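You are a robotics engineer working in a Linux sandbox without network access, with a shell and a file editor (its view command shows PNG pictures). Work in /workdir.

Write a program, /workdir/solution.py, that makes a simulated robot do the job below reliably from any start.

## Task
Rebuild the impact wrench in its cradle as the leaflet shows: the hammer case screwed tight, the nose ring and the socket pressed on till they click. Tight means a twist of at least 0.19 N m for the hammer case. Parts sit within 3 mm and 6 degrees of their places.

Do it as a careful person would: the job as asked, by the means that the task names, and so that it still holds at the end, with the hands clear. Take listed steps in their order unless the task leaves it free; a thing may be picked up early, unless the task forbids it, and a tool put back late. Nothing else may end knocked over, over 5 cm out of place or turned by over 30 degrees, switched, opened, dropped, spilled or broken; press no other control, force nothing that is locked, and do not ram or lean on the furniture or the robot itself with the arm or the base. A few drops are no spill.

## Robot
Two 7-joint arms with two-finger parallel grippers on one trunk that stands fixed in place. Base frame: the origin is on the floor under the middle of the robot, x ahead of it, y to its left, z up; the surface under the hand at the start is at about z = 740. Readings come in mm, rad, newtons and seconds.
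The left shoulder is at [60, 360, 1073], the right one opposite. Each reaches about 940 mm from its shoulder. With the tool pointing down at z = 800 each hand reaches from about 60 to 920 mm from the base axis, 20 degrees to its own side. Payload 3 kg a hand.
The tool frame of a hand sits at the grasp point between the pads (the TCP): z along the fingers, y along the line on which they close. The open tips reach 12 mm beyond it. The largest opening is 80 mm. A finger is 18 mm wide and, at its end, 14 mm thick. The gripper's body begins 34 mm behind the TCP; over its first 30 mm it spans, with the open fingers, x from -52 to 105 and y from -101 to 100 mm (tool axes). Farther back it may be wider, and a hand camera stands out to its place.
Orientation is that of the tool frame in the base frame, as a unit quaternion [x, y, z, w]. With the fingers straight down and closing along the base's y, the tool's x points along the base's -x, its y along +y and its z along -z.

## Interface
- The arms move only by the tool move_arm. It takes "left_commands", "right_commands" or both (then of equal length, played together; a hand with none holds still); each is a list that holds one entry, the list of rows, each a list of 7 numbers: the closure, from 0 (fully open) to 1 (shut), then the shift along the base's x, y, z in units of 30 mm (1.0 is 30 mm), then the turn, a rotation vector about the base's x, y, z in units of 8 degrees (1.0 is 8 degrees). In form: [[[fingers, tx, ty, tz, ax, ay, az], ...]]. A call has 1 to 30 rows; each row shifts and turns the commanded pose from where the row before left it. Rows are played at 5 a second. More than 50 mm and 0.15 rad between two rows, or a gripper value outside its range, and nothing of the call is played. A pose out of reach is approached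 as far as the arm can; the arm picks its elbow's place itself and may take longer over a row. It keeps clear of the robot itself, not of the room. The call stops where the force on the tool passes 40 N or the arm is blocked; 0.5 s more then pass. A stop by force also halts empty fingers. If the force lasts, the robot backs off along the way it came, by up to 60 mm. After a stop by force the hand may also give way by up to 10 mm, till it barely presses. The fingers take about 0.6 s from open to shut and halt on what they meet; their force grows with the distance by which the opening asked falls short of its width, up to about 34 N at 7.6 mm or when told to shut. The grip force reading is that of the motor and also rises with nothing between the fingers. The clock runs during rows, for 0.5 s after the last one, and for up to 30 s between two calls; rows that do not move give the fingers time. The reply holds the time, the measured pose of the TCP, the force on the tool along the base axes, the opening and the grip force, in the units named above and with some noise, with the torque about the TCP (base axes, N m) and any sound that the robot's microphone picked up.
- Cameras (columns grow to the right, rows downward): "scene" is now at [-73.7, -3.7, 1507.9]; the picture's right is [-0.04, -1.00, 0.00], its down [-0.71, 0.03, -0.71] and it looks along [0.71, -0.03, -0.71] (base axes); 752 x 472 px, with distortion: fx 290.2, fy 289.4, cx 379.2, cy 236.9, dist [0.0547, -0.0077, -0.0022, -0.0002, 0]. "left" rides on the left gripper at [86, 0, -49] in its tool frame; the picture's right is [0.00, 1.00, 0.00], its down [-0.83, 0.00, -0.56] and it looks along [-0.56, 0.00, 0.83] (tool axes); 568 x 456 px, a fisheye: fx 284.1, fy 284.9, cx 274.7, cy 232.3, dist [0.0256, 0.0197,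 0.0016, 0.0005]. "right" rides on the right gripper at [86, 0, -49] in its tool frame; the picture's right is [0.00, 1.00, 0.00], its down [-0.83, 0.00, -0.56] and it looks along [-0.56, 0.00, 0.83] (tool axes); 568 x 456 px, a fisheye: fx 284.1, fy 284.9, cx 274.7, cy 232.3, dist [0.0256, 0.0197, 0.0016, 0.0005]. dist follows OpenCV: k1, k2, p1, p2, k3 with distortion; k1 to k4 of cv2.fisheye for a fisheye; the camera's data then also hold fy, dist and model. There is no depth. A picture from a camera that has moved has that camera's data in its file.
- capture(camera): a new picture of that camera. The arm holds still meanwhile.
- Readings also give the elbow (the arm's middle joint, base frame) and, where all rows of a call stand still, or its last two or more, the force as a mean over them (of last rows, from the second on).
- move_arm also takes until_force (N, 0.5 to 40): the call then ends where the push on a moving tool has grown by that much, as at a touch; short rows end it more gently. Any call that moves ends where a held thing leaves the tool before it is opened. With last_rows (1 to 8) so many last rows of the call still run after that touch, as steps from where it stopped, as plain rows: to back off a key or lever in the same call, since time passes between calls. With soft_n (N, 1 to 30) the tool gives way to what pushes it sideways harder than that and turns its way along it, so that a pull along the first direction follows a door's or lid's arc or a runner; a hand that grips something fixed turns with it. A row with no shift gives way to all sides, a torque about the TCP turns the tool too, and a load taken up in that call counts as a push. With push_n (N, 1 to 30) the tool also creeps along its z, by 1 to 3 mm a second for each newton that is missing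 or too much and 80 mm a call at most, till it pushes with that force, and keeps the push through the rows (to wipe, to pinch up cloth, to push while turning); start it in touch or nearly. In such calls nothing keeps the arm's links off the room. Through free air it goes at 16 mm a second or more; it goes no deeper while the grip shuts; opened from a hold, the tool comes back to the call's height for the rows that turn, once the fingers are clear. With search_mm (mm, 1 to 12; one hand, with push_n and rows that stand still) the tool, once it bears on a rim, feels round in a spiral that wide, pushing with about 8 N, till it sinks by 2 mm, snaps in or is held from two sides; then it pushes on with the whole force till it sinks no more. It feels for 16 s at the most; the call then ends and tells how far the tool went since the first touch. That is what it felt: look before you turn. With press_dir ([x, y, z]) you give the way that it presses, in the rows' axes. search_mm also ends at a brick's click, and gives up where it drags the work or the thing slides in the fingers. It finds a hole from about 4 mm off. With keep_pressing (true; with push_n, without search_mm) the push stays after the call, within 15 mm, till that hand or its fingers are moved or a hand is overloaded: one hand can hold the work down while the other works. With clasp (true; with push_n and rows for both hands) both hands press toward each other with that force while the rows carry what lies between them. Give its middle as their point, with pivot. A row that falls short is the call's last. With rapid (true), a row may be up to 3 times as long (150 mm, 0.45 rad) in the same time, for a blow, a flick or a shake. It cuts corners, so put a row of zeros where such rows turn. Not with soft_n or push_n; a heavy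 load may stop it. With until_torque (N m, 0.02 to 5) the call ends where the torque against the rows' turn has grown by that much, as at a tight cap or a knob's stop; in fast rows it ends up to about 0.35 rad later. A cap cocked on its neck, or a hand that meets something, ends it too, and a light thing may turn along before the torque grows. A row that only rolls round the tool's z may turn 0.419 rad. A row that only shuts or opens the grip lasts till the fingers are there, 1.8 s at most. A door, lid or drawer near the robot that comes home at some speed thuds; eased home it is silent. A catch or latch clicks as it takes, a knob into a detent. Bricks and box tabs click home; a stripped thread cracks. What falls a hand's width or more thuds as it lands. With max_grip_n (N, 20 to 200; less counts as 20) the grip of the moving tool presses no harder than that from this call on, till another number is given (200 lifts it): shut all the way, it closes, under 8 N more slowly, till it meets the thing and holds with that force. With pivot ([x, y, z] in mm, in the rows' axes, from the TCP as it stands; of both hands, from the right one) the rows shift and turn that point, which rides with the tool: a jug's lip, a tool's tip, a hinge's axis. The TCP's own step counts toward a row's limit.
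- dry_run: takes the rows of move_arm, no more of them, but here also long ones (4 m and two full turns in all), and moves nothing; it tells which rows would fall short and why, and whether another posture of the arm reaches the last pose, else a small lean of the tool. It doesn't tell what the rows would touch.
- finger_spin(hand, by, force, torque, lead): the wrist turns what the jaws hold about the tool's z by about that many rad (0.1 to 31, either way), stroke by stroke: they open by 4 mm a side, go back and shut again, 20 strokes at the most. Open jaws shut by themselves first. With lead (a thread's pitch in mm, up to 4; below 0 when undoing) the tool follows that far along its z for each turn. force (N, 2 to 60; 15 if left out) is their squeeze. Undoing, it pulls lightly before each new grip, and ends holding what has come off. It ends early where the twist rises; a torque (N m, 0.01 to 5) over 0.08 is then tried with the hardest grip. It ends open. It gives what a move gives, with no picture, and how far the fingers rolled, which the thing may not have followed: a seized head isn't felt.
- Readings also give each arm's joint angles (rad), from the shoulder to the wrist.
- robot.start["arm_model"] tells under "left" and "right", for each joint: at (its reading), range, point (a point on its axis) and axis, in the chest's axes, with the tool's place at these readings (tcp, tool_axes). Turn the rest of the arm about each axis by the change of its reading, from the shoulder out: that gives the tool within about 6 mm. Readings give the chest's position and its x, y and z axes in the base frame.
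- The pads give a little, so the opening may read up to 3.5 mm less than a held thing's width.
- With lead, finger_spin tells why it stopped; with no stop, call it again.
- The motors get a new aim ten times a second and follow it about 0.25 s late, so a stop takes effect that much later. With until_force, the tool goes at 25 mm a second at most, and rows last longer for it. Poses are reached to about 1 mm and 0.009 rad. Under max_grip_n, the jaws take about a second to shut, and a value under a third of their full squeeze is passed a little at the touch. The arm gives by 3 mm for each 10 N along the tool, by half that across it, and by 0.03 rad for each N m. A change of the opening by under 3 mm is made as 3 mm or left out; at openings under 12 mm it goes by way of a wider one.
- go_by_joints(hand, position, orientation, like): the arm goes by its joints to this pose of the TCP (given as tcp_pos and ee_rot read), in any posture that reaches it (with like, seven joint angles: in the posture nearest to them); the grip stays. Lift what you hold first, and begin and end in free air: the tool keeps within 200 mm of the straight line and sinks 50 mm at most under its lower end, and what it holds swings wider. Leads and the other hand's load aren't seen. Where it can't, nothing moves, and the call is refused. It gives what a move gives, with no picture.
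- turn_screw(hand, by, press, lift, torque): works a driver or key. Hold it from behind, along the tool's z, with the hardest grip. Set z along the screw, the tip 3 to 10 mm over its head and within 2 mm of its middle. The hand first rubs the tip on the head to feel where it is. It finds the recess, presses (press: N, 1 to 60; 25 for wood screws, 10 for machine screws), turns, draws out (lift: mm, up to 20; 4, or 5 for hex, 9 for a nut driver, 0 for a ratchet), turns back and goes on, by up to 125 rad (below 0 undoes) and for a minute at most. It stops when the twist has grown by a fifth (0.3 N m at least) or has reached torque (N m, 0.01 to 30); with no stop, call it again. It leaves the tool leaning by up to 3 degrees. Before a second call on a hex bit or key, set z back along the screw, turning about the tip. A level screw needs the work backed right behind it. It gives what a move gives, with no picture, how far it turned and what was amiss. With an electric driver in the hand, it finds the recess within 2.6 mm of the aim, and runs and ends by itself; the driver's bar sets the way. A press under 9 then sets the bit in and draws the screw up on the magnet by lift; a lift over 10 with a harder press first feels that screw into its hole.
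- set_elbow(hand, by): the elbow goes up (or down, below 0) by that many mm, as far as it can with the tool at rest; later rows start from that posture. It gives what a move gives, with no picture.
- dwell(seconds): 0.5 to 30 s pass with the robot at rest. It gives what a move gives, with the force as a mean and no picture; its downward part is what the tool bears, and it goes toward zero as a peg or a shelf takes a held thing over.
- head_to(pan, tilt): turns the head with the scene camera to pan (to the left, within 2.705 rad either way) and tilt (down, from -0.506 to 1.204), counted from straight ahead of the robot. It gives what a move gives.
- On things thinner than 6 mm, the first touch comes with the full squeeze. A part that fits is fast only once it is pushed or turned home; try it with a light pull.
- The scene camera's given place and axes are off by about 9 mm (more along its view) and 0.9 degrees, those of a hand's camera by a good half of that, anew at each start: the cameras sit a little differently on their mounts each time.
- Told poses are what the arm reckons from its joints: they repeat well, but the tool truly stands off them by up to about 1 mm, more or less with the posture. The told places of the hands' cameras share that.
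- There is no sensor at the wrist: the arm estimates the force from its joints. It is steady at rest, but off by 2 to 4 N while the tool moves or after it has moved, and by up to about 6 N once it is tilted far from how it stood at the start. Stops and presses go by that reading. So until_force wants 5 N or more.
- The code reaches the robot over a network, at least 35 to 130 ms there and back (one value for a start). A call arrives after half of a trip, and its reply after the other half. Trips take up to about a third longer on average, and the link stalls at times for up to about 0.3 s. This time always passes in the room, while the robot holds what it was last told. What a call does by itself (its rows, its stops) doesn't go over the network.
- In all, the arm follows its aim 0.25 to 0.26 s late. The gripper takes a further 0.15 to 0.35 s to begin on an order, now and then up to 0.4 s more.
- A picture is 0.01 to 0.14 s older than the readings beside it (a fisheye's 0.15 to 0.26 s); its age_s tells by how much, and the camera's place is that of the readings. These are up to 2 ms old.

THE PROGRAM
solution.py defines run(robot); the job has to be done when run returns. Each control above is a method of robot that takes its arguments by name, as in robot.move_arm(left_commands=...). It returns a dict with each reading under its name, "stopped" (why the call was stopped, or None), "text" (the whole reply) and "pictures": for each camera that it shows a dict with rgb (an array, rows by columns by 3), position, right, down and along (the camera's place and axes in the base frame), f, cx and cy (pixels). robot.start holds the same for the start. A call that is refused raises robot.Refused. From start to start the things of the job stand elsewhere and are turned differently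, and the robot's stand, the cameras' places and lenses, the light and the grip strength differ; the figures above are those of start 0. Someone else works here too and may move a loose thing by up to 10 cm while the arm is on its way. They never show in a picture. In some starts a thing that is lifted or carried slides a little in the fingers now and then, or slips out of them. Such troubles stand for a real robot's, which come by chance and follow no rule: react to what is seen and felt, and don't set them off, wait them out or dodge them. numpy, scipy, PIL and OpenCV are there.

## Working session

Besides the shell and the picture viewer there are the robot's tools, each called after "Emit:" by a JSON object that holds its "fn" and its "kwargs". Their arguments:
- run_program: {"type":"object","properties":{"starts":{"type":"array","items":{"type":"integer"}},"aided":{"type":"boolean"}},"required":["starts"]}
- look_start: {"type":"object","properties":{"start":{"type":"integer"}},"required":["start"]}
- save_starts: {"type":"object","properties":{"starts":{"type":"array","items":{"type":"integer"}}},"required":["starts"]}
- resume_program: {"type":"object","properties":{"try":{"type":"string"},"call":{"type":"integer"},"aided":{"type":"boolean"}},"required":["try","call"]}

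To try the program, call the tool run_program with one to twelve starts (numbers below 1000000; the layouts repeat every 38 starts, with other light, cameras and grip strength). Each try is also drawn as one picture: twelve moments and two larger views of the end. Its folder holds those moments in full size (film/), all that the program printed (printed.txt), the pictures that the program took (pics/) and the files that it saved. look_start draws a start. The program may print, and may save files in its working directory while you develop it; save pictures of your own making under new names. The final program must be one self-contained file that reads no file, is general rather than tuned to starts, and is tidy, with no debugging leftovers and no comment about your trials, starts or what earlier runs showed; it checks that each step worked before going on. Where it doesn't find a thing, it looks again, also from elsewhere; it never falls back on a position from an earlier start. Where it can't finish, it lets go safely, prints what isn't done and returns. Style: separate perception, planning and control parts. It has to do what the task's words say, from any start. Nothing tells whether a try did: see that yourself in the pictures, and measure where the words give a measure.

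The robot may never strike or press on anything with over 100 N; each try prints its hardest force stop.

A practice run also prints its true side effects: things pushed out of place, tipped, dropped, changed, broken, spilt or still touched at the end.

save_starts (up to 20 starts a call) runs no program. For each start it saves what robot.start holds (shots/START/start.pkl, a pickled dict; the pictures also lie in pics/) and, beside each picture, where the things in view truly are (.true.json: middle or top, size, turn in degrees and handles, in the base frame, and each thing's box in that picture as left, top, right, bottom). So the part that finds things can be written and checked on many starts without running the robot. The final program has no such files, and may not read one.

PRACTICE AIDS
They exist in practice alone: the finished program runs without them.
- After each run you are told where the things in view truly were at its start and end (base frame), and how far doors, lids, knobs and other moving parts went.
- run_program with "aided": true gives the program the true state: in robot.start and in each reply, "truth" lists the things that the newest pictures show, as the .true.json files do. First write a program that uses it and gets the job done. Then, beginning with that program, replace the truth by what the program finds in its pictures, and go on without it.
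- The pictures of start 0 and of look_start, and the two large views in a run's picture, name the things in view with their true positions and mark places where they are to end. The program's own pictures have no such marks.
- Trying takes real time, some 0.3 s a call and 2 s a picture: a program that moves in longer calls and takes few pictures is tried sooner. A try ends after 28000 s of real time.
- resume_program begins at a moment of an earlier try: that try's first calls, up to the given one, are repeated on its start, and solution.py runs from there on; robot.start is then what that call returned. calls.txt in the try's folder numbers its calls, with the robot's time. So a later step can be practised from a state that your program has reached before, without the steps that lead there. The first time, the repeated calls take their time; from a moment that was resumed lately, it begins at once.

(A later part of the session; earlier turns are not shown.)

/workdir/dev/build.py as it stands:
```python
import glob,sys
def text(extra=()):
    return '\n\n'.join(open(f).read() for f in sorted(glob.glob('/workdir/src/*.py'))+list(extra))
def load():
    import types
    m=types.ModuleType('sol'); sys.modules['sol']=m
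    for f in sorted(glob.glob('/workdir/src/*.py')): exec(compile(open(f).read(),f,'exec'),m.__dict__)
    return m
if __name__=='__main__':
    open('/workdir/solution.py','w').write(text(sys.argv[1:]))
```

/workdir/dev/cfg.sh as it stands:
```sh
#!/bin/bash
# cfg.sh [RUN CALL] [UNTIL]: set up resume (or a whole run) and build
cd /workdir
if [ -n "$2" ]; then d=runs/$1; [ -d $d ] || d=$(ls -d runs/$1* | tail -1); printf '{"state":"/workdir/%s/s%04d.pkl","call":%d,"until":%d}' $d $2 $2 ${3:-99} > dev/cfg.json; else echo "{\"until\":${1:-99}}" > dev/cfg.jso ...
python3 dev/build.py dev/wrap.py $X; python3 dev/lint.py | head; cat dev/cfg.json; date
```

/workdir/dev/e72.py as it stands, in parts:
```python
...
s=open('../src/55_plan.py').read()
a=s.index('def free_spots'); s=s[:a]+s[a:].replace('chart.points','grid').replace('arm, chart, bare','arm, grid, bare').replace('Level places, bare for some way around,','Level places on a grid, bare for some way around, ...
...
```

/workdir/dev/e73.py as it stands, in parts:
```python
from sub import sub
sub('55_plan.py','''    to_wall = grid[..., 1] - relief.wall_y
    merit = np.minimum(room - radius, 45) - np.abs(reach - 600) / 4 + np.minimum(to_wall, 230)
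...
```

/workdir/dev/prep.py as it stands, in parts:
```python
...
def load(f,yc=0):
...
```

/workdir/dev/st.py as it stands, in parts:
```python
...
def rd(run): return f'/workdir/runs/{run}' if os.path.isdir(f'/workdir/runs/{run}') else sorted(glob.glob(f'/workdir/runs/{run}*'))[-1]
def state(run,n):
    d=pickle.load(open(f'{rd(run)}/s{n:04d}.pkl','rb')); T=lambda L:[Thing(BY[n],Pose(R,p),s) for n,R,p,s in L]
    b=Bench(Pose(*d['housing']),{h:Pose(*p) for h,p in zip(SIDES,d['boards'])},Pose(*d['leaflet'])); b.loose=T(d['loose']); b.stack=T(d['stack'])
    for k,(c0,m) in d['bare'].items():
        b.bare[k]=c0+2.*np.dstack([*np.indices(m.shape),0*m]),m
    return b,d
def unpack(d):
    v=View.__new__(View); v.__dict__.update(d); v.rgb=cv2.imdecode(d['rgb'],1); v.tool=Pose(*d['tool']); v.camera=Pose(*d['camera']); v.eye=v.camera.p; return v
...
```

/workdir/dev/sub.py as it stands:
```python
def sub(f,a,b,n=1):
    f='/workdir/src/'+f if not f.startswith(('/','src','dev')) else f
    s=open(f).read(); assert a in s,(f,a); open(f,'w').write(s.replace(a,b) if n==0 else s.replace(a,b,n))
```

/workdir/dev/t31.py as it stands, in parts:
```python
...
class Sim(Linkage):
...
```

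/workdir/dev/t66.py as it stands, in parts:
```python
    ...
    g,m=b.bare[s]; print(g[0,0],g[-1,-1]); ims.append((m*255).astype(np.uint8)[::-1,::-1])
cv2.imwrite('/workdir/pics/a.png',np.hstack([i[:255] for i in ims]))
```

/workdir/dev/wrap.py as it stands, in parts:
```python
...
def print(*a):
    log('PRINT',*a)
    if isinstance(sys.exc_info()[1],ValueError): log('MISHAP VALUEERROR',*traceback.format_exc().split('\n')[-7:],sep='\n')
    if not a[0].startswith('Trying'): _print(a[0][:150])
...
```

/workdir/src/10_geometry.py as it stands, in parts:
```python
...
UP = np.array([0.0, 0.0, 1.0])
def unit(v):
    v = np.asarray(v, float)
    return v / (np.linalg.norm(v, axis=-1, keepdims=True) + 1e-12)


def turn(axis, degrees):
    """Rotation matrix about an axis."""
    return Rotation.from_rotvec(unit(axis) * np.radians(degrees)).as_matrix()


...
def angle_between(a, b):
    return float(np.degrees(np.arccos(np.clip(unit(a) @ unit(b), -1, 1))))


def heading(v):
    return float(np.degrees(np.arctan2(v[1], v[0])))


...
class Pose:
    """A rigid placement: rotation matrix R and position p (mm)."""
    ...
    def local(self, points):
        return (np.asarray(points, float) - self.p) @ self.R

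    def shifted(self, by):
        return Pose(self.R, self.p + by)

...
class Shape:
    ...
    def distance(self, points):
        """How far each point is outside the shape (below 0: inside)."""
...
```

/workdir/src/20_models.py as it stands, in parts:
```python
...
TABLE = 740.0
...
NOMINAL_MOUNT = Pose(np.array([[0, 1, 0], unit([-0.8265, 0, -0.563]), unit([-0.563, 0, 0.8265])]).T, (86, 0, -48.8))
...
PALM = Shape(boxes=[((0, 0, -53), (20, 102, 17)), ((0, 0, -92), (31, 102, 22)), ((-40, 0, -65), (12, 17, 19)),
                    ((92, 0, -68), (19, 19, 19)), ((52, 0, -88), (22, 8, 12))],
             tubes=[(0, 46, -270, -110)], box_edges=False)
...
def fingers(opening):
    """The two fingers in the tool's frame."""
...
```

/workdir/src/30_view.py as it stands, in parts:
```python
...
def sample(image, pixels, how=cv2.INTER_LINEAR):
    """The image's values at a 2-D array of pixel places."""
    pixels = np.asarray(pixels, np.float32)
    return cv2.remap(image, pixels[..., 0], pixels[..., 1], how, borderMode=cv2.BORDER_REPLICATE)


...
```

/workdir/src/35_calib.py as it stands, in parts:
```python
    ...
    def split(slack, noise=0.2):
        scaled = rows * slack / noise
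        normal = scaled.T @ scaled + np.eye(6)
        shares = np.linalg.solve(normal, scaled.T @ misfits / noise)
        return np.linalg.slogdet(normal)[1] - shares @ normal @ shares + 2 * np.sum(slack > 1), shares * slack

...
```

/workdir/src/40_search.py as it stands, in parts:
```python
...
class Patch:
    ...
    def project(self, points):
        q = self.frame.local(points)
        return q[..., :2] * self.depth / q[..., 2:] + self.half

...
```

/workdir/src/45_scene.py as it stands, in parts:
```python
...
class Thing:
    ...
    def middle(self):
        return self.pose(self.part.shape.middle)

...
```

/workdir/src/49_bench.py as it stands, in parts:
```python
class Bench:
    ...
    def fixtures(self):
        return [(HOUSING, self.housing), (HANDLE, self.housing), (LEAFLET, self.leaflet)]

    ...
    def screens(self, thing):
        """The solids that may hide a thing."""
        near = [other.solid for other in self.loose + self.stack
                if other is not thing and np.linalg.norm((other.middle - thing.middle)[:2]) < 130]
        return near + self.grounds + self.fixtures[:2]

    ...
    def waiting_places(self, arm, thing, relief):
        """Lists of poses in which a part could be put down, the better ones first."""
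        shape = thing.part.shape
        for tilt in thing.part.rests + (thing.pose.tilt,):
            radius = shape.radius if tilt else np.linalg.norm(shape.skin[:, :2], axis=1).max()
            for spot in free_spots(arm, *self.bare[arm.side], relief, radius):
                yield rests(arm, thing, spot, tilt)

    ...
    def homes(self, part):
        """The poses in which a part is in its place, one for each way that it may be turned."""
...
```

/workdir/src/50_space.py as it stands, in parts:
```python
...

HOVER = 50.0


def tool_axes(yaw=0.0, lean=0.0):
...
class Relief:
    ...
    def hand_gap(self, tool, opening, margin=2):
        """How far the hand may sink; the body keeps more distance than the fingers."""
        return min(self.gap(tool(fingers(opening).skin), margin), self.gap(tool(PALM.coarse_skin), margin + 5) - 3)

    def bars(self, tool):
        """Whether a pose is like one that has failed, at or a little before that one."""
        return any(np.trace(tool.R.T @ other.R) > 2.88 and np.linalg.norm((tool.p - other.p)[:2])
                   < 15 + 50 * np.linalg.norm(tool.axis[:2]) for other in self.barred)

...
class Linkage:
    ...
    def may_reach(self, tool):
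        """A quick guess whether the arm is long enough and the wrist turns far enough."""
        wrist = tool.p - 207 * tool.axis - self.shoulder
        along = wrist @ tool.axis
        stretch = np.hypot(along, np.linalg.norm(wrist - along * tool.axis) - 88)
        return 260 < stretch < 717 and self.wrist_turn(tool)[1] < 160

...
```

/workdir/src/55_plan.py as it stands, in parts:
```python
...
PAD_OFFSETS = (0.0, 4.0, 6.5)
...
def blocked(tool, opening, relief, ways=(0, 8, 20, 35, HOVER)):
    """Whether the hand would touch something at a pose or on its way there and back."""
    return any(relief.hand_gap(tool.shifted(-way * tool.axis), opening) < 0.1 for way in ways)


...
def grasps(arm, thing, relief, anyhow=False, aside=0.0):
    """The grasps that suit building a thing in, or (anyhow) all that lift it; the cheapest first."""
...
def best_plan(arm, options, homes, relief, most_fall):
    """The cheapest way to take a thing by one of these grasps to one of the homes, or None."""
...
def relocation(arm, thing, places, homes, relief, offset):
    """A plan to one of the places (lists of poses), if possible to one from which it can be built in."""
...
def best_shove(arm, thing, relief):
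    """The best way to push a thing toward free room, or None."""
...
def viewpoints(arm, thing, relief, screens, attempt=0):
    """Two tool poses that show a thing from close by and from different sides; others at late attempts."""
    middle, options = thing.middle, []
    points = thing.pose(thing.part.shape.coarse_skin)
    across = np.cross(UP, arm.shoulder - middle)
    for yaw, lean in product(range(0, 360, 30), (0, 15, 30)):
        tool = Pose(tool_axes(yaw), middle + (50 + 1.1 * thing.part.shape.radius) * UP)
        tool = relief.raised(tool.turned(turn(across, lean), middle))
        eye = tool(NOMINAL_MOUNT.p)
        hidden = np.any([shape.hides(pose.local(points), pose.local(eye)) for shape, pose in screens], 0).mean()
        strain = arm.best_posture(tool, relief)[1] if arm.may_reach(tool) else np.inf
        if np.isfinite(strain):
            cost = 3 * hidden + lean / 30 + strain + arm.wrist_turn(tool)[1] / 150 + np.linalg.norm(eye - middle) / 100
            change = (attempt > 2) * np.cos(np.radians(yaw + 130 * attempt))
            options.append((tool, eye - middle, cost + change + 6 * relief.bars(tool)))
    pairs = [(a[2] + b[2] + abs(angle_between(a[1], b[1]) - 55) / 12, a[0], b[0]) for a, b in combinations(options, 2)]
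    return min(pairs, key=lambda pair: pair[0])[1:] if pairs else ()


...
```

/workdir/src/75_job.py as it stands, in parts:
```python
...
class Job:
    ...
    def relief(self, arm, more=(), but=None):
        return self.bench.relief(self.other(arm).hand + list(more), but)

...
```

View /workdir/runs/054_start121/film.png

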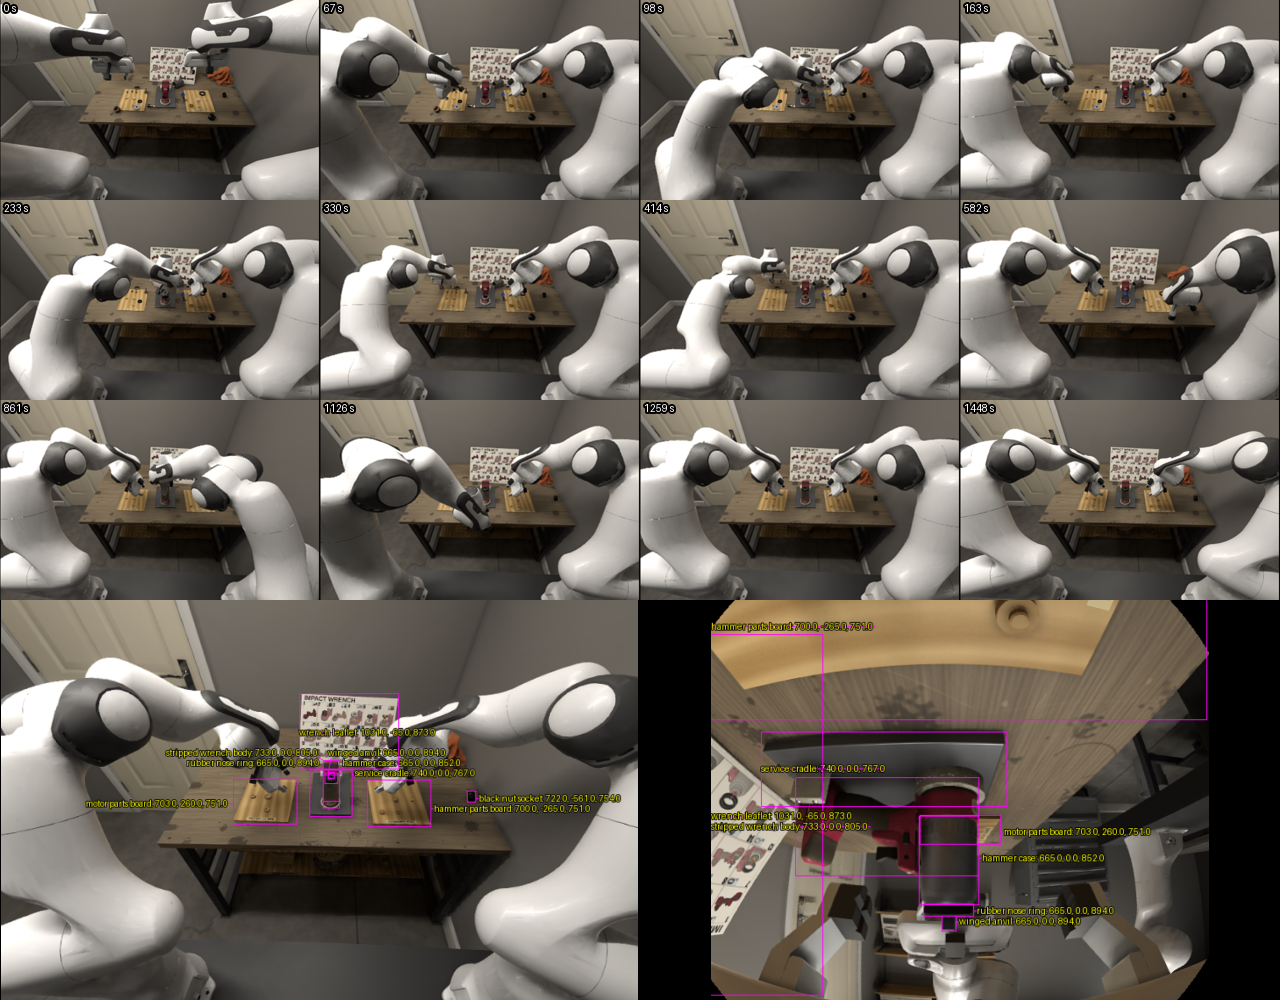

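```bash
cd /workdir && sed -n 110,260p src/50_space.py; cat dev/t62.py
```

```text
        return postures, np.linalg.norm(miss, axis=1) < 0.01

    def follow(self, posture, path):
        """The postures that the arm takes by itself along a path of poses."""
        postures = [posture[None]]
        for pose in path:
            postures.append(self.solve(postures[-1], pose)[0])
        return np.vstack(postures[1:])

    def strain(self, postures, relief):
        """How awkward each posture is; infinite at a joint's end, or with a link too near a thing or the wall."""
        R, p, points, axes = self.frames(postures)
        elbow, wrist = points[3], points[4]
        forearm = ((0, 0), (0, 75), (95, 0), (95, 75), (190, 35), (290, 0))
        middles = np.array([p - 207 * R[..., 2], elbow + 55 * axes[3], elbow - 55 * axes[3]]
                           + [wrist + SIDES[self.side] * (back * axes[4] - bulge * axes[5]) for back, bulge in forearm])
        links = (middles[:, :, None] + self.BELLY).transpose(1, 0, 2, 3).reshape(len(p), -1, 3)
        gap = (links[..., 2] - relief.heights(links.reshape(-1, 3), 16).reshape(len(p), -1)).min(1)
        to_wall = np.minimum(links[..., 1].min(1), p[:, 1] + (R[:, 1] @ PALM.coarse_skin.T).min(1)) - relief.wall_y
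        room = np.minimum(postures - self.limits[:, 0], self.limits[:, 1] - postures)
        straightness = np.maximum(1.15 - postures[:, 3], 0)
        elbow_up = elbow[:, 2] > self.shoulder[2] - 220 * straightness
        usable = (gap > 12) & (to_wall > 10) & (room.min(1) > 0.12) & (straightness < 0.63) & elbow_up
        cost = (4 * np.maximum(0.45 - room, 0).sum(1) + 2.5 * axes[3][:, 2] ** 2 + (postures[:, 4] / 3) ** 2
                + np.maximum(50 - to_wall, 0) / 15 + 10 * np.maximum(straightness - 0.3, 0))
        return np.where(usable, cost, np.inf)

    def best_posture(self, tool, relief, near=None):
        """The least awkward posture for a pose and for drawing back from it, rather one close to near; its strain."""
        azimuth = np.radians(heading(tool.p - 150 * tool.axis - self.shoulder)) * self.axes[0, 2]
        wrists = ((0, 0.9), (0, -0.2), (1.2, 0.8), (-1.2, 0.8), (2.2, 0.5), (-2.2, 0.5))
        seeds = np.array([(azimuth - 0.55 * swivel, 0.7, swivel, 1.7, *wrist, -0.8)
                          for swivel, wrist in product((0, 0.6, -0.6, 1.2, -1.2), wrists)])
        postures, met = self.solve(seeds, tool, 12, roll=10)
        middle = self.limits.mean(1)
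        postures = middle + np.radians(wrap(np.degrees(postures - middle)))
        drawn_back = self.solve(postures, tool.shifted(-HOVER * tool.axis), 3)[0]
        strain = np.where(met, self.strain(np.r_[postures, drawn_back], relief).reshape(2, -1).max(0), np.inf)
        best = np.argmin(strain + (0 if near is None else 0.1 * np.linalg.norm(postures - near, axis=1)))
        return postures[best], strain[best]


@dataclass
class Route:
    """Poses to go through in straight lines; after the first, a swing by the joints through (pose, posture) stops."""
    path: list
    stops: list = ()


def straight_route(arm, goal, relief):
    """A route in straight lines on which the hand and its load pass over everything."""
    start, riders = arm.aim, arm.riders
    first, last = (arm.wrist_turn(tool)[0] for tool in (start, goal))
    count = 1 + int(max(np.linalg.norm((goal.p - start.p)[:2]) / 24, abs(last - first) / 7.5,
                        angle_between(start.axis, goal.axis) / 6))
    poses = []
    for share in np.linspace(0, 1, count + 1):
        lean = swing(-UP, unit(start.axis + share * (goal.axis - start.axis)))
        poses.append(Pose(lean @ tool_axes(first + share * (last - first)), start.p + share * (goal.p - start.p)))
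    heights = np.array([pose.p[2] + max(0.0, arm.clearance - relief.gap(pose(riders), 16)) for pose in poses])
    heights = np.minimum(np.maximum.accumulate(heights), np.maximum.accumulate(heights[::-1])[::-1])
    return Route([Pose(pose.R, (*pose.p[:2], z)) for pose, z in zip(poses, heights)] + [goal])


def joint_route(arm, goal, posture, relief):
    """The lowest route that rises, swings into the posture by the joints and sinks; or None."""
    riders = arm.riders
    for rises in sorted(product((0, 25, 55, 90, 130, 180), repeat=2), key=sum):
        tops = [end.shifted(rise * UP) for end, rise in zip((arm.aim, goal), rises)]
        first, last = (arm.follow(angles, [top] * 2)[-1] for angles, top in zip((arm.posture, posture), tops))
        between = np.linspace(first, last, 1 + 18 * (1 + int(np.abs(last - first).max() / 1.2)))
        R, p, _, _ = arm.frames(between)
        points = (riders @ R.transpose(0, 2, 1) + p[:, None]).reshape(-1, 3)
        if relief.gap(points, 16) > arm.clearance + 6 and stays_usable(arm.strain(between, relief)):
            stops = [(Pose(R[k], p[k]), between[k]) for k in range(18, len(between) - 1, 18)]
            return Route([tops[0], goal], stops + [(tops[1], last)])
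    return None


def stays_usable(strains):
    """Whether a row of postures, which may begin with unusable ones, soon is usable and stays so."""
    usable = np.isfinite(strains)
    return usable[min(usable.argmax(), len(usable) // 3):].all()


def plan_route(arm, goal, final, relief):
    """A route to goal that leaves the arm in a good posture for going on to final; None if there is none."""
    posture, least = arm.best_posture(final, relief, arm.posture)
    straight = straight_route(arm, goal, relief)
    strains = arm.strain(arm.follow(arm.posture, straight.path + [final]), relief)
    straight = straight if stays_usable(strains) else None
    if straight and strains[-1] < least + 0.6 or np.isinf(least):
        return straight
    return joint_route(arm, goal, posture, relief) or straight
from t31 import *
rng=np.random.default_rng(int(sys.argv[1])); T=float(sys.argv[2]); t0=time.time()
F=[f for p in ('036','037','039') for f in sorted(glob.glob(f'/workdir/runs/{p}_*/s0*.pkl'))]
C=Counter()
while time.time()-t0<T:
    f=F[rng.integers(len(F))]; run,n=f.split('/')[-2],int(f[-8:-4]); b,d=state(run,n)
    if len(b.stack)>16: continue
    part=b.next_part; th=next((t for t in b.loose if t.part is part),None)
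    if th is None or part in (PLANET,SEAT,WASHER): continue
    rel=b.relief(but=th); P=th.pose
    if P.tilt<45: P=P.turned(swing(P.axis,UP),th.middle)
    P=P.shifted(rng.uniform(50,100)*level(rng.uniform(0,360))); pts=P(part.shape.skin); h=rel.heights(pts,5)
    if np.ptp(h)>0.5 or h.max()>751: continue
    P=P.shifted((h.max()-pts[:,2].min())*UP); th.pose=P; arm=Sim(b.side_of(th.middle))
    vp=viewpoints(arm,th,b.relief(),b.screens(th))
    r='direct' if best_plan(arm,grasps(arm,th,rel),b.homes(part),rel,part.fall) else 'reloc' if relocation(arm,th,b.waiting_places(arm,th,b.relief()),b.homes(part),rel) else 'shove' if best_shove(arm,th,rel) else 'NONE'
    C[r]+=1
    if r in('NONE','shove') or not vp: print(r,'' if vp else 'NOVIEW',run,n,part.name,th.middle.round(),f't{P.tilt:.0f}@{heading(P.axis):.0f} r{np.hypot(*th.middle[:2]):.0f} d{np.linalg.norm((th.middle-arm.shoulder)[:2]):.0f} bore {b.housing.p[1]:.0f}',len(b.neighbours(th)),flush=True)
print(C)
```

```bash
cd /workdir/dev && cat > t77.py <<'E'
from st import *
run=sys.argv[1]
V=pickle.load(open(sorted(glob.glob(rd(run)+'/views0*.pkl'))[0],'rb'))
V=[unpack(v) for v in list(V.values())[0]]
xs,ys=np.arange(400,1100,1.),np.arange(-800,-380,1.)
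G=np.dstack([*np.meshgrid(xs,ys,indexing='ij'),np.full((len(xs),len(ys)),740.)])
T=[]
for i in (1,2,4,6):
    v=V[i]; uv=v.project(G); im=sample(v.rgb,uv,cv2.INTER_LINEAR)[...,::-1].astype(np.uint8).copy()
    im=(255*(im/255.)**.7).astype(np.uint8).copy()
    for y in range(-800,-380,50): cv2.line(im,(y+800,0),(y+800,12),(0,255,255),1); cv2.putText(im,str(y),(y+800-14,24),0,.35,(0,255,255),1)
    T.append(im); print(v.eye)
cv2.imwrite('/workdir/pics/a.png',np.hstack(T))
cv2.imwrite('/workdir/pics/b.png',np.hstack([V[i].rgb[...,::-1] for i in (1,2,4)]))
E
python3 t77.py 054_start121
```

```text
[ 493.11 -405.94  966.21]
[ 567.54 -498.89  965.16]
[ 765.87 -478.5   965.21]
[ 703.88 -407.42  967.01]
```

View /workdir/pics/a.png

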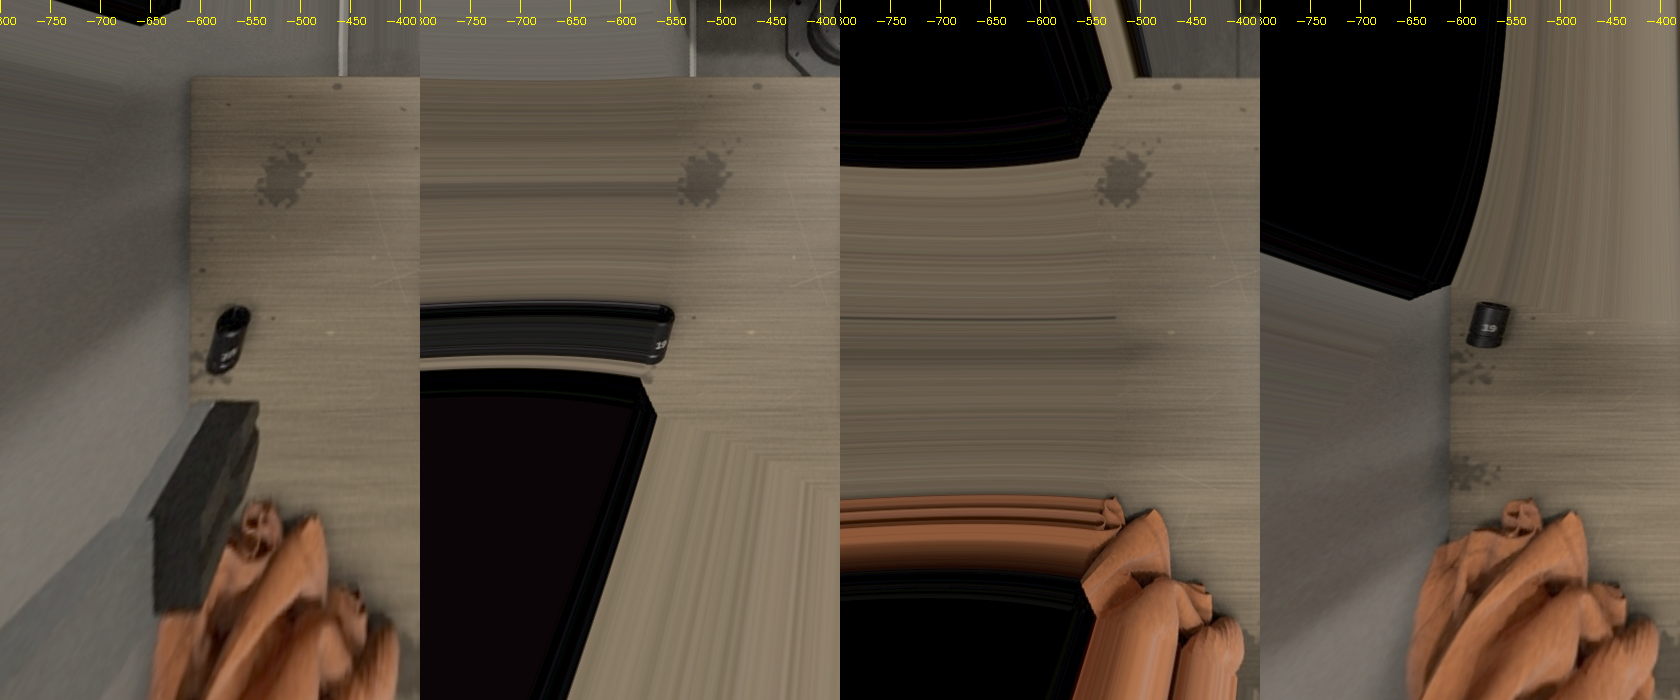

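```bash
cd /workdir/dev && cat > t78.py <<'E'
from t31 import *
import t31
rng=np.random.default_rng(int(sys.argv[1])); N=int(sys.argv[2])
F=[f for p in ('049','054') for f in sorted(glob.glob(f'/workdir/runs/{p}_*/s0*.pkl'))]
C=Counter(); t0=time.time()
while sum(C.values())<N:
    f=F[rng.integers(len(F))]; run,n=f.split('/')[-2],int(f[-8:-4]); b,d=state(run,n)
    if not 8<len(b.stack)<=16: continue
    part=b.next_part; th=next((t for t in b.loose if t.part is part),None)
    if th is None: continue
    rel=b.relief(but=th); H=b.housing.p
    tilt=rng.choice([t for t in part.rests if t==0 or t>45]); R=turn(UP,rng.uniform(0,360))@turn((0,1,0),tilt)
    pts=(part.shape.skin-part.shape.middle)@R.T
    w=rng.uniform(30,120); c=np.array([rng.uniform(530,850),b.wall_y+w,TABLE-pts[:,2].min()]); P=Pose(R,c-R@part.shape.middle)
    if min(s.distance(p.local(P(part.shape.skin))).min() for s,p in b.grounds+b.fixtures[:2]+[t.solid for t in b.loose if t is not th])<-0.3: continue
    th.pose=P; arm=Sim('right'); t=time.time()
    vp=viewpoints(arm,th,b.relief(),b.screens(th))
    r='direct' if best_plan(arm,grasps(arm,th,rel),b.homes(part),rel,part.fall) else next((f'reloc{o}' for o in PAD_OFFSETS if relocation(arm,th,b.waiting_places(arm,th,b.relief()),b.homes(part),rel,o)),None) or ('shove' if best_shove(arm,th,rel) else 'NONE')
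    C[r,bool(vp)]+=1
    ang=vp and round(angle_between(*[v(NOMINAL_MOUNT.p)-th.middle for v in vp]))
    if r in('NONE','shove') or not vp or ang<30: print(r,'' if vp else 'NOVIEW',ang,run,n,part.name,th.middle.round(),f'wall {w:.0f} t{P.tilt:.0f}@{heading(P.axis):.0f} bore {H[1]:.0f} {time.time()-t:.0f}s',flush=True)
print(sorted(C.items()),time.time()-t0)
E
cat > /tmp/e3.py <<'E'
import sys; sys.path.insert(0,'/workdir/dev')
from sub import sub
sub('55_plan.py','''    across = np.cross(UP, arm.shoulder - middle)
''','''    from_wall = max(0.0, 140 - (middle[1] - relief.wall_y)) / 30
    across = np.cross(UP, unit(arm.shoulder - middle) + (0, from_wall, 0))
''')
E
python3 /tmp/e3.py; cd /workdir; dev/cfg.sh | grep -v attr; cd dev; (timeout 560 python3 t78.py 1 50 > /tmp/o1.txt 2>&1 &  timeout 560 python3 t78.py 2 50 > /tmp/o2.txt 2>&1; wait); cat /tmp/o1.txt /tmp/o2.txt
```

```text
{"until":99}
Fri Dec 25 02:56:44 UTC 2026
NONE  55 049_start101 320 hammer case [ 737. -629.  787.] wall 31 t0@0 bore -49 341s
NONE  53 054_start125 269 thrust washer [ 735. -559.  741.] wall 49 t0@0 bore 2 90s
NONE  62 054_start126 209 spring [ 641. -662.  754.] wall 47 t90@141 bore -99 343s
NONE  62 054_start124 234 spring seat [ 588. -565.  744.] wall 45 t0@0 bore 0 108s
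```

```bash
cd /workdir/dev && cat > /tmp/e4.py <<'E'
import sys; sys.path.insert(0,'/workdir/dev')
from sub import sub
sub('55_plan.py','''    return any(relief.hand_gap(tool.shifted(-way * tool.axis), opening) < 0.1 for way in ways)
''','''    return (relief.at_wall(tool, opening)
            or any(relief.hand_gap(tool.shifted(-way * tool.axis), opening) < 0.1 for way in ways))
''')
sub('50_space.py','''    def bars(self, tool):''','''    def at_wall(self, tool, opening):
        """Whether the fingers, the hand's body or the wrist would come too near the wall."""
        parts = ((fingers(opening).coarse_skin, 5), (PALM.coarse_skin, 10), ([(0, 0, -WRIST)], 65))
        return any(tool(points)[:, 1].min() - margin < self.wall_y for points, margin in parts)

    def bars(self, tool):''')
sub('50_space.py','''HOVER = 50.0
''','''HOVER = 50.0
WRIST = 207.0
''')
sub('50_space.py','tool.p - 207 * tool.axis','tool.p - WRIST * tool.axis')
sub('50_space.py','p - 207 * R[..., 2]','p - WRIST * R[..., 2]')
E
python3 /tmp/e4.py; cd /workdir; dev/cfg.sh | grep -v attr; sed -n 1,18p src/20_models.py; cd dev; (timeout 500 python3 t78.py 1 50 > /tmp/o1.txt 2>&1 &  timeout 500 python3 t78.py 2 50 > /tmp/o2.txt 2>&1; wait); cat /tmp/o1.txt /tmp/o2.txt
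```

```text
{"until":99}
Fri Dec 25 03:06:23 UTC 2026
# ======================================================================
# Models (mm and degrees; a part's z runs up its axis from its underside)
# ======================================================================

SIDES = {"left": 1, "right": -1}
TABLE = 740.0
WALL_FROM_BORE = 610.0
BOARD_THICKNESS = 9.0
FINGERTIP = 12.0
NOMINAL_MOUNT = Pose(np.array([[0, 1, 0], unit([-0.8265, 0, -0.563]), unit([-0.563, 0, 0.8265])]).T, (86, 0, -48.8))

# The gripper's body, the box at its back, the camera and the wrist, in the tool's frame.
PALM = Shape(boxes=[((0, 0, -53), (20, 102, 17)), ((0, 0, -92), (31, 102, 22)), ((-40, 0, -65), (12, 17, 19)),
                    ((92, 0, -68), (19, 19, 19)), ((52, 0, -88), (22, 8, 12))],
             tubes=[(0, 46, -270, -110)], box_edges=False)


@lru_cache(maxsize=256)
NONE  53 054_start125 269 thrust washer [ 735. -559.  741.] wall 49 t0@0 bore 2 5s
NONE  54 049_start105 402 thrust washer [ 715. -552.  741.] wall 58 t0@0 bore -0 4s
reloc0.0  18 054_start127 208 spring [ 686. -673.  754.] wall 37 t90@-180 bore -100 3s
direct  16 049_start107 346 anvil [ 688. -578.  761.] wall 32 t0@0 bore 0 1s
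direct  18 049_start108 218 spring [ 673. -577.  750.] wall 32 t0@0 bore 0 2s
shove  18 049_start107 272 spring seat [ 601. -568.  744.] wall 41 t0@0 bore 0 5s
[(('NONE', True), 2), (('direct', True), 34), (('reloc0.0', True), 10), (('reloc4.0', True), 2), (('reloc6.5', True), 1), (('shove', True), 1)] 142.68336939811707
shove  62 054_start126 209 spring [ 641. -662.  754.] wall 47 t90@141 bore -99 6s
shove  62 054_start124 234 spring seat [ 588. -565.  744.] wall 45 t0@0 bore 0 5s
NONE  18 054_start124 253 spring [ 797. -578.  754.] wall 32 t90@41 bore 0 4s
direct  17 054_start121 257 hammer [ 625. -576.  754.] wall 34 t0@0 bore 0 2s
reloc0.0  16 049_start107 327 anvil [ 812. -576.  750.] wall 34 t96@-12 bore 0 3s
shove  59 054_start127 347 socket [ 841. -655.  753.] wall 55 t90@-139 bore -100 4s
[(('NONE', True), 1), (('direct', True), 32), (('reloc0.0', True), 12), (('reloc6.5', True), 2), (('shove', True), 3)] 167.29945755004883
```

```bash
cd /workdir && dev/cfg.sh 054_start121 400 | grep -v attr
```

```text
{"state":"/workdir/runs/054_start121/s0400.pkl","call":400,"until":99}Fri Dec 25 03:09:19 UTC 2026
```

Emit:
{"fn": "resume_program", "kwargs": {"try": "054_start121", "call": 400}}

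```text
start 121: the program ran to its end; ended at 1144 s after 49 calls; force stops 0; side effects: none; picture: runs/055_start121/film.png
truly, at the start (base frame, mm): copper wound stator middle [575.0, 361.0, 762.0], turned -125.0 degrees; magnet rotor middle [626.0, 112.0, 752.0], turned -5.0 degrees; bearing plate middle [606.0, 217.0, 755.0], turned -60.0 degrees; planet carrier middle [674.0, 205.0, 758.0], turned -10.0 degrees; brass planet gear middle [780.0, 328.0, 758.0], turned -92.0 degrees; brass planet gear middle [789.0, 288.0, 758.0], turned -92.0 degrees; brass planet gear middle [778.0, 250.0, 758.0], turned -92.0 degrees; ring gear middle [841.0, 255.0, 752.0], turned -75.0 degrees; cam shaft middle [786.0, 165.0, 774.0], turned -105.0 degrees; brass spring seat middle [630.0, -200.0, 761.0], turned -90.0 degrees; blue spring middle [760.0, -148.0, 755.0], turned -124.0 degrees; impact hammer middle [527.0, -333.0, 755.0], turned 101.0 degrees; winged anvil middle [693.0, -150.0, 768.0], turned 171.0 degrees; white thrust washer middle [697.0, -262.0, 758.0], turned -90.0 degrees; hammer case middle [893.0, -118.0, 769.0], turned -148.0 degrees; rubber nose ring middle [775.0, -310.0, 754.0], turned -90.0 degrees
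truly, at the end (base frame, mm): hammer case middle [665.0, 0.0, 852.0], turned -38.0 degrees; rubber nose ring middle [665.0, 0.0, 894.0], turned -76.0 degrees; black nut socket middle [665.0, 0.0, 920.0], turned -92.0 degrees; motor parts board middle [703.0, 260.0, 751.0], turned -92.0 degrees; hammer parts board middle [700.0, -265.0, 751.0], turned -90.0 degrees; stripped wrench body middle [733.0, 0.0, 805.0], turned -90.0 degrees; service cradle middle [740.0, 0.0, 767.0], turned -90.0 degrees; wrench leaflet middle [1031.0, -65.0, 873.0], turned -97.0 degrees
The wrench is rebuilt.
```

```bash
cd /workdir && grep -n "force on the tool passed\|stopped\|40 N" runs/054_start120/log.txt | cut -c1-250 | head; echo; grep -v "reg \|^       \|fit_squ" runs/054_start128/log.txt | awk '/STEP 3 planet carrier call 169/,/STEP 4/' | grep -v "move_a [lr][0-9]*  \[" | cut -c1-200 | head -50
```

```text
51:   #45 move_a l24 {'until_force': 6} [665.7   0.2 827.1] F[-0.9 -1.8  0.4] w45.1 E208,1237 q0.1,0.8 stopped in row 23 (left hand): touch 
95:   #79 move_a l21 {'until_force': 6} [666.2   0.8 827. ] F[-0.8  0.   1. ] w47.4 E212,1238 q0.0,0.8 stopped in row 20 (left hand): touch 
110:   #91 move_a l4  [631.8 221.8 762. ] F[-0.3 -2.5  3.9] w36.6 E300,1276 q-0.0,0.5 stopped in row 1 (left hand): the force on the tool passed its limit at 40 N (the readings are from after the stop); the commanded pose is now the measured one 
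377:   #297 move_a r27 {'until_force': 6} [665.6   0.1 889.5] F[1.3 0.7 1.9] w57.4 E-363,1256 q-0.4,0.1 stopped in row 23 (right hand): touch 
383:       , tilt: [0.007, 0.785] | stops so far: 1, the hardest at 40 N | fingers rolled: 18.5 | strokes: 7
385:       , tilt: [0.007, 0.785] | stops so far: 1, the hardest at 40 N | fingers rolled: 0.035 | strokes: 2 | stopped: the twist at the wrist rose to the torque asked for
413:       , tilt: [0.007, 0.785] | heard: snap | stops so far: 1, the hardest at 40 N
466:   #358 move_a r17 {'until_force': 6} [663.3  -0.  935.6] F[1.6 0.7 3.4] w27.8 E-189,1306 q-1.9,0.3 stopped in row 12 (right hand): touch 
473:       , tilt: [0.007, 0.785] | heard: snap | stops so far: 1, the hardest at 40 N

STEP 3 planet carrier call 169 t=652s cpu=125
  rec planet  [562.12 324.75 745.87] t17.2@177 y-102.5 s0.57
  plan cost 6.1 grasp [558.36 324.96 758.04] lean 17 yaw -3 home [665.29   0.62 816.81] t0.0@0 y-120.0 fall 0.1
  reach_f planet  [562.45 324.83 745.87] t17.2@177 y-102.5 s0.53
   #176 move_a l15 {'until_force': 8} [557.7 325.4 757.6] F[ 1.6 -0.3 -1.4] w50.5 E341,1300 q0.6,-0.2  
  MISHAP the fingers do not hold the planet carrier
PRINT Trying again: the fingers do not hold the planet carrier.
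STEP 3 planet carrier call 179 t=672s cpu=129
  swing [ 0.52  0.72 -0.7   1.61  0.67  0.76 -0.44] > [ 0.34  0.79 -0.07  1.29 -0.08  0.73  0.36]
   #195 go_by_ l0  [837.2 135.5 952.6] F[ 0.7  0.9 -1.4] w79.4 E269,1235 q-0.1,0.7  
  SEARCH left ['planet carrier']
  board [700.02 265.15 739.83] t0.0@-18 y0.0 s0.72
  found planet carrier [626. 126. 750.] t1 s0.65
STEP 3 planet carrier call 205 t=712s cpu=136
  rec planet  [625.53 126.17 739.75] t0.0@6 y10.7 s0.03
STEP 3 planet carrier call 209 t=718s cpu=137
  seated planet  [664.85   0.55 817.08] t0.1@5 y0.1 s0.06
     off [-0.44 -0.06  0.27]
  rec planet  [664.61   0.82 818.39] t5.7@73 y-8.0 s0.07
  verify_ rotor [665.33   1.02 767.26] t0.1@-179 y-0.0 s0.41
  SEARCH right ['planet carrier']
  board [ 699.65 -264.84  739.81] t0.0@45 y0.2 s0.52
STEP 3 planet carrier call 238 t=786s cpu=157
  SEARCH left ['planet carrier']
  board [700.04 265.1  739.79] t0.0@-35 y0.0 s0.74
  found planet carrier [579. 103. 750.] t1 s0.64
STEP 3 planet carrier call 263 t=827s cpu=164
  SEARCH left []
  board [700.05 264.95 739.81] t0.0@3 y0.1 s0.71
STEP 3 planet carrier call 287 t=862s cpu=170
  rec planet  [579.02 103.44 741.34] t0.0@85 y130.3 s0.58
  plan cost 3.8 grasp [579.02 103.44 752.4 ] lean 0 yaw -20 home [665.29   0.62 816.81] t0.0@0 y120.0 fall 1.8
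  reach_f planet  [578.72 103.71 741.34] t0.0@-19 y130.3 s0.59
   #295 move_a l15 {'until_force': 8} [579.2 103.4 752.4] F[-1.7  1.2  2.7] w50.5 E190,1267 q0.4,0.5  
  held planet  [665.21   1.03 845.23] t0.3@6 y117.9 s0.55
     slid [-0.16  0.05  0.65] [-0.03 -0.06  2.25]
   #301 move_a l17 {'until_force': 6} [667.    0.2 829.1] F[-0.1  1.3  2.3] w36.9 E174,1232 q0.3,0.9  
  seated planet  [665.71   0.72 817.13] t0.1@158 y120.5 s0.57
     off [0.42 0.1  0.32]
STEP 4 planet gear call 305 t=890s cpu=175
```

```bash
cd /workdir && sed -n 100,122p runs/054_start120/log.txt | cut -c1-220; grep -l "passed its limit" runs/0[45]*/log.txt | while read f; do echo "== $f"; grep -B3 "passed its limit" $f | grep -v "reg " | cut -c1-150; done | tail -70
```

```text
  seated bearing [665.56  -0.51 804.86] t0.2@149 y-45.0 s0.52
     off [ 0.16 -0.15  0.58]
STEP 3 planet carrier call 83 t=479s cpu=87
   #84 move_a l18  [632.7 221.7 830. ] F[-0.7 -1.6  0.6] w79.9 E337,1311 q-0.2,0.6  
   #86 move_a l18  [632.5 221.4 829.8] F[-1.7 -0.6 -1.1] w79.9 E294,1313 q0.1,0.6  
  rec planet  [632.28 220.84 750.24] t0.0@-89 y25.3 s0.62
  plan cost 4.4 grasp [632.28 220.84 761.24] lean 0 yaw -59 home [665.4   -0.36 816.59] t0.0@0 y-120.0 fall 1.9
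   #88 move_a l10  [632.6 221.7 810. ] F[-0.5 -0.4  0.5] w51.1 E306,1303 q-0.0,0.5  
  reach_f planet  [632.54 220.76 750.24] t0.0@-50 y25.3 s0.62
   #90 move_a l15 {'until_force': 8} [632.2 221.6 761.4] F[ 0.4 -1.7  3.2] w51.1 E301,1276 q-0.0,0.5  
   #91 move_a l4  [631.8 221.8 762. ] F[-0.3 -2.5  3.9] w36.6 E300,1276 q-0.0,0.5 stopped in row 1 (left hand): the force on the tool passed its limit at 40 N (the readings are from after the stop); the commanded pose is
   #92 move_a l5  [631.7 222.1 762.1] F[-0.1 -2.7  1.5] w36.6 E300,1276 q-0.0,0.5  
   #93 move_a l26  [665.7  -0.7 858.1] F[-1.  -1.   0.1] w36.6 E288,1237 q-0.5,0.9  
     reg [-0.06 -0.98 -0.33] s0.58
     reg [-0.95  0.07  0.12] s0.57
  held planet  [664.34  -1.3  845.97] t0.7@-13 y-119.7 s0.60
     slid [-1.27 -0.02  1.04] [-0.02 -0.87 -0.08]
   #96 move_a l5  [667.5   0.1 847.3] F[-0.3 -0.5  0.9] w36.6 E288,1233 q-0.5,0.9  
   #97 move_a l18 {'until_force': 6} [667.7   0.5 829.7] F[-2.5 -0.4  3. ] w36.6 E286,1224 q-0.5,0.9  
   #98 move_a l4  [667.5  -0.1 828.9] F[-2.6 -0.3  3.2] w43.7 E285,1224 q-0.5,0.9  
   #99 move_a l9  [666.9   0.4 877.8] F[ 1.  -2.1  0. ] w43.7 E291,1248 q-0.5,0.9  
     reg [-0.7  -0.8   0.24] s0.42
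     reg [-0.98 -0.1  -0.61] s0.53
== runs/049_start103/log.txt
   #96 move_a l18  [762.7 240.1 810.6] F[-1.   1.2 -0.3] w50.5 E347,1219 q-0.2,0.8  
  reach_f planet  [762.59 240.99 749.95] t0.0@5 y-88.1 s0.65
   #98 move_a l15 {'until_force': 8} [762.9 240.3 760.9] F[-2.   0.3  2.7] w50.5 E348,1189 q-0.3,0.8  
   #99 move_a l4  [762.8 239.6 760.9] F[-1.6  2.1  0. ] w41.8 E348,1189 q-0.3,0.8 stopped in row 1 (left hand): the force on the tool passed its limit
== runs/050_start119/log.txt
   #386 move_a r18  [ 772.3 -302.3  810.8] F[-1.7 -0.4  1.6] w62.2 E-355,1220 q-0.1,0.8  
  reach_f nose ri [ 772.46 -301.16  748.77] t0.0@-136 y120.1 s0.48
   #388 move_a r15 {'until_force': 8} [ 772.5 -302.3  761. ] F[-1.1 -0.4  5.1] w62.2 E-355,1191 q-0.1,0.8  
   #389 move_a r4  [ 772.7 -302.6  761.1] F[-1.4 -0.1  4. ] w55.9 E-355,1192 q-0.1,0.8 stopped in row 1 (right hand): the force on the tool passed its
== runs/054_start120/log.txt
   #88 move_a l10  [632.6 221.7 810. ] F[-0.5 -0.4  0.5] w51.1 E306,1303 q-0.0,0.5  
  reach_f planet  [632.54 220.76 750.24] t0.0@-50 y25.3 s0.62
   #90 move_a l15 {'until_force': 8} [632.2 221.6 761.4] F[ 0.4 -1.7  3.2] w51.1 E301,1276 q-0.0,0.5  
   #91 move_a l4  [631.8 221.8 762. ] F[-0.3 -2.5  3.9] w36.6 E300,1276 q-0.0,0.5 stopped in row 1 (left hand): the force on the tool passed its limit
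```

```bash
cd /workdir && cat src/60_control.py
```

```text
# ======================================================================
# Control
# ======================================================================

class Mishap(Exception):
    """Something did not go as planned, but the step may be tried anew."""


class Refusal(Mishap):
    """A move could not even be begun."""


class GiveUp(Exception):
    """The job cannot be finished."""


class Arm(Linkage):
    """One arm with its gripper and camera. Poses are in the bench's frame, offset from the arm's own."""

    def __init__(self, robot, side, readings):
        super().__init__(side, readings["arm_model"][side], readings["chest position"])
        self.robot, self.readings = robot, readings
        self.mount, self.table_tone = NOMINAL_MOUNT, np.zeros(3)
        self.offset, self.bias, self.told_shift = np.zeros((3, 3))
        self.asked_opening, self.load, self.drift, self.heard_click = 80.0, None, np.zeros(3), False
        self.aim = self.pose

    def read(self, name):
        return self.readings[f"{self.side}_{name}"]

    @property
    def pose(self):
        turned = Rotation.from_quat(self.read("ee_rot")).as_matrix()
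        return Pose(turned, self.read("tcp_pos") + self.bias + self.offset)

    @property
    def posture(self):
        return np.array(self.read("joint angles"))

    @property
    def opening(self):
        return float(self.read("gripper_width"))

    @property
    def hand(self):
        """The gripper as solids."""
        return [(fingers(round(self.opening)), self.pose), (PALM, self.pose)]

    @property
    def riders(self):
        """Points all over the hand and its load, in the tool's frame."""
        load = self.load
        front = load.pose(load.part.shape.coarse_skin) if load else fingers(round(self.asked_opening)).skin
        return np.vstack([PALM.coarse_skin, fingers(round(self.opening)).skin, front])

    @property
    def clearance(self):
        return 18 if self.load else 12

    def shift_frame(self, by, views):
        self.offset, self.aim = self.offset + by, self.aim.shifted(by)
        for view in views:
            view.shift(by)

    def align_readings(self, views):
        """Makes the readings of the tool and the told places of its camera agree."""
        told_shift, bias = reading_errors(views)
        for view in views:
            view.shift(view.tool.R @ (self.told_shift - told_shift))
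        self.aim, self.bias, self.told_shift = self.aim.shifted(bias - self.bias), bias, told_shift

    def call(self, control, **arguments):
        try:
            return getattr(self.robot, control)(**arguments)
        except self.robot.Refused as refusal:
            raise Refusal(f"the robot refused a call ({refusal})") from refusal

    def rows(self, path, pace=45.0, still=0):
        """The rows that lead from the present aim through these poses, pace mm a row at most."""
        rows, start, closure = [], self.aim, 1 - self.asked_opening / 80
        for goal in path:
            shift, spin = goal.p - start.p, Rotation.from_matrix(goal.R @ start.R.T).as_rotvec()
            n = int(np.ceil(max(np.linalg.norm(shift) / pace, np.linalg.norm(spin) / min(0.14, pace / 100), 1e-6)))
            rows += [[closure, *(shift / 30 / n), *(spin / np.radians(8) / n)]] * n
            start = goal
        return [[float(x) for x in row] for row in rows + [[closure, 0, 0, 0, 0, 0, 0]] * still]

    def note(self, reply, aim=None):
        """Takes in a reply and tells whether the tool got to the aim, which is kept close to the reading."""
        self.readings.update({key: value for key, value in reply.items() if key != "pictures"})
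        self.heard_click |= any(sound in str(reply.get("heard")) for sound in ("snap", "click"))
        self.aim = pose = self.pose
        if aim is None or reply["stopped"]:
            return False
        short, askew = aim.p - pose.p, Rotation.from_matrix(aim.R @ pose.R.T).magnitude()
        self.aim = Pose(aim.R if askew < 0.007 else pose.R, pose.p + np.clip(short, -0.6, 0.6))
        return np.linalg.norm(short) < 6 and askew < 0.04

    def move(self, *path, pace=45.0, still=0, **options):
        """Goes through the poses. True if the tool arrived without a stop."""
        rows = self.rows(path, pace, still)
        for first in range(0, len(rows), 30):
            reply = self.call("move_arm", **{f"{self.side}_commands": [rows[first:first + 30]]}, **options)
            if reply["stopped"]:
                break
        return self.note(reply, path[-1] if path else self.aim)

    def travel(self, route):
        """Follows a route and comes to rest. True if the tool arrived."""
        if route is None:
            raise Refusal("there is no way")
        if not route.stops:
            return self.move(*route.path, still=4)
        top, goal = route.path
        swung = self.move(top, still=1) and all(self.swing_to(*stop) for stop in route.stops)
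        return swung and self.move(goal, still=4)

    def swing_to(self, goal, posture):
        """Goes to a pose by the joints. If that is refused, goes half the way in rows, to plan anew from there."""
        try:
            reply = self.call("go_by_joints", hand=self.side, position=(goal.p - self.bias - self.offset).tolist(),
                              orientation=Rotation.from_matrix(goal.R).as_quat().tolist(), like=posture.tolist())
        except Refusal:
            R, p, _, _ = self.frames(np.linspace(self.posture, posture, 11)[1:6])
            self.move(*map(Pose, R, p), still=3)
            raise
        return self.note(reply, goal)

    def settle(self, goal, pace=6.0):
        """Goes to a pose close by as exactly as the arm can."""
        for leeway in (0.65, 0.8, np.inf):
            arrived = self.move(goal, pace=pace, still=3)
            if not arrived or np.abs(goal.p - self.pose.p)[:2].max() < leeway:
                return arrived
            self.aim = Pose(self.aim.R, self.pose.p)

    def sink(self, depth, force):
        """Goes slowly straight down, until the push has grown by the force."""
        self.move(self.aim.shifted(-depth * UP), pace=1.3, still=2, until_force=force)

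    def wiggle(self, middle, force):
        """Presses down while it turns to and fro, and circles a little, about the upright through a point."""
        path = [self.aim.turned(turn(UP, angle), middle).shifted(0.7 * level(bearing))
                for angle, bearing in ((4, 0), (8, 90), (0, 180), (-8, 270), (-4, 0))]
        self.move(*path, self.aim, pace=2.5, still=2, push_n=force, press_dir=(-UP).tolist())

    def back_off(self, way):
        self.move(self.aim.shifted(-way * self.aim.axis), pace=10, still=4)

    def set_opening(self, width):
        """Sets the opening that the next rows ask for."""
        self.asked_opening = float(np.clip(width, 0, 80))

    def open_to(self, width):
        self.set_opening(width)
        self.move(still=4)

    def grip(self, load):
        """Shuts the fingers on a thing, whose pose is given in the tool's frame."""
        self.load, self.heard_click = load, False
        self.set_opening(load.width - load.part.squeeze)
        if not self.move(still=4):
            self.move(self.aim.shifted(0.8 * UP), still=4)
        self.check_load()

    def check_load(self):
        if self.load and not -5 < self.opening - self.load.width < 2:
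            name, self.load = self.load.part.name, None
            self.open_to(min(self.opening + 10, 80))
            raise Mishap(f"the fingers do not hold the {name}")

    def let_go(self, way):
        self.open_to(self.load.width + 6)
        self.load = None
        self.back_off(way)

    def spin(self, angle, torque, pitch):
        """Screws what stands between the fingers. True if it bears the torque and hardly turns any more."""
        reply = self.call("finger_spin", hand=self.side, by=angle, force=15, torque=torque if angle > 0 else 2 * torque,
                          lead=float(np.copysign(pitch, angle)))
        self.note(reply)
        self.set_opening(self.opening)
        return "rose to the torque" in str(reply["stopped"]) and abs(reply["fingers rolled"]) < 1

    def look(self):
        view = View(self.call("capture", camera=self.side)["pictures"][self.side], self.opening, self.mount)
        view.table_tone, view.misfit = self.table_tone, view.tool.p - self.read("tcp_pos")
        view.shift(self.offset - view.tool.R @ self.told_shift)
        return view


def move_together(arms, goals, still=0):
    """Moves the arms at once."""
    count = max(len(arm.rows([goal])) for arm, goal in zip(arms, goals)) + still
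    rows = [arm.rows([goal], still=count - len(arm.rows([goal]))) for arm, goal in zip(arms, goals)]
    for first in range(0, count, 30):
        reply = arms[0].call("move_arm", **{f"{arm.side}_commands": [own[first:first + 30]]
                                            for arm, own in zip(arms, rows)})
        if reply["stopped"]:
            break
    for arm, goal in zip(arms, goals):
        arm.note(reply, goal)
```

```bash
cd /workdir && dev/cfg.sh | grep -v attr; rm -rf src_bak11; cp -r src src_bak11
```

```text
{"until":99}
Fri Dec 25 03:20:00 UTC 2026
```

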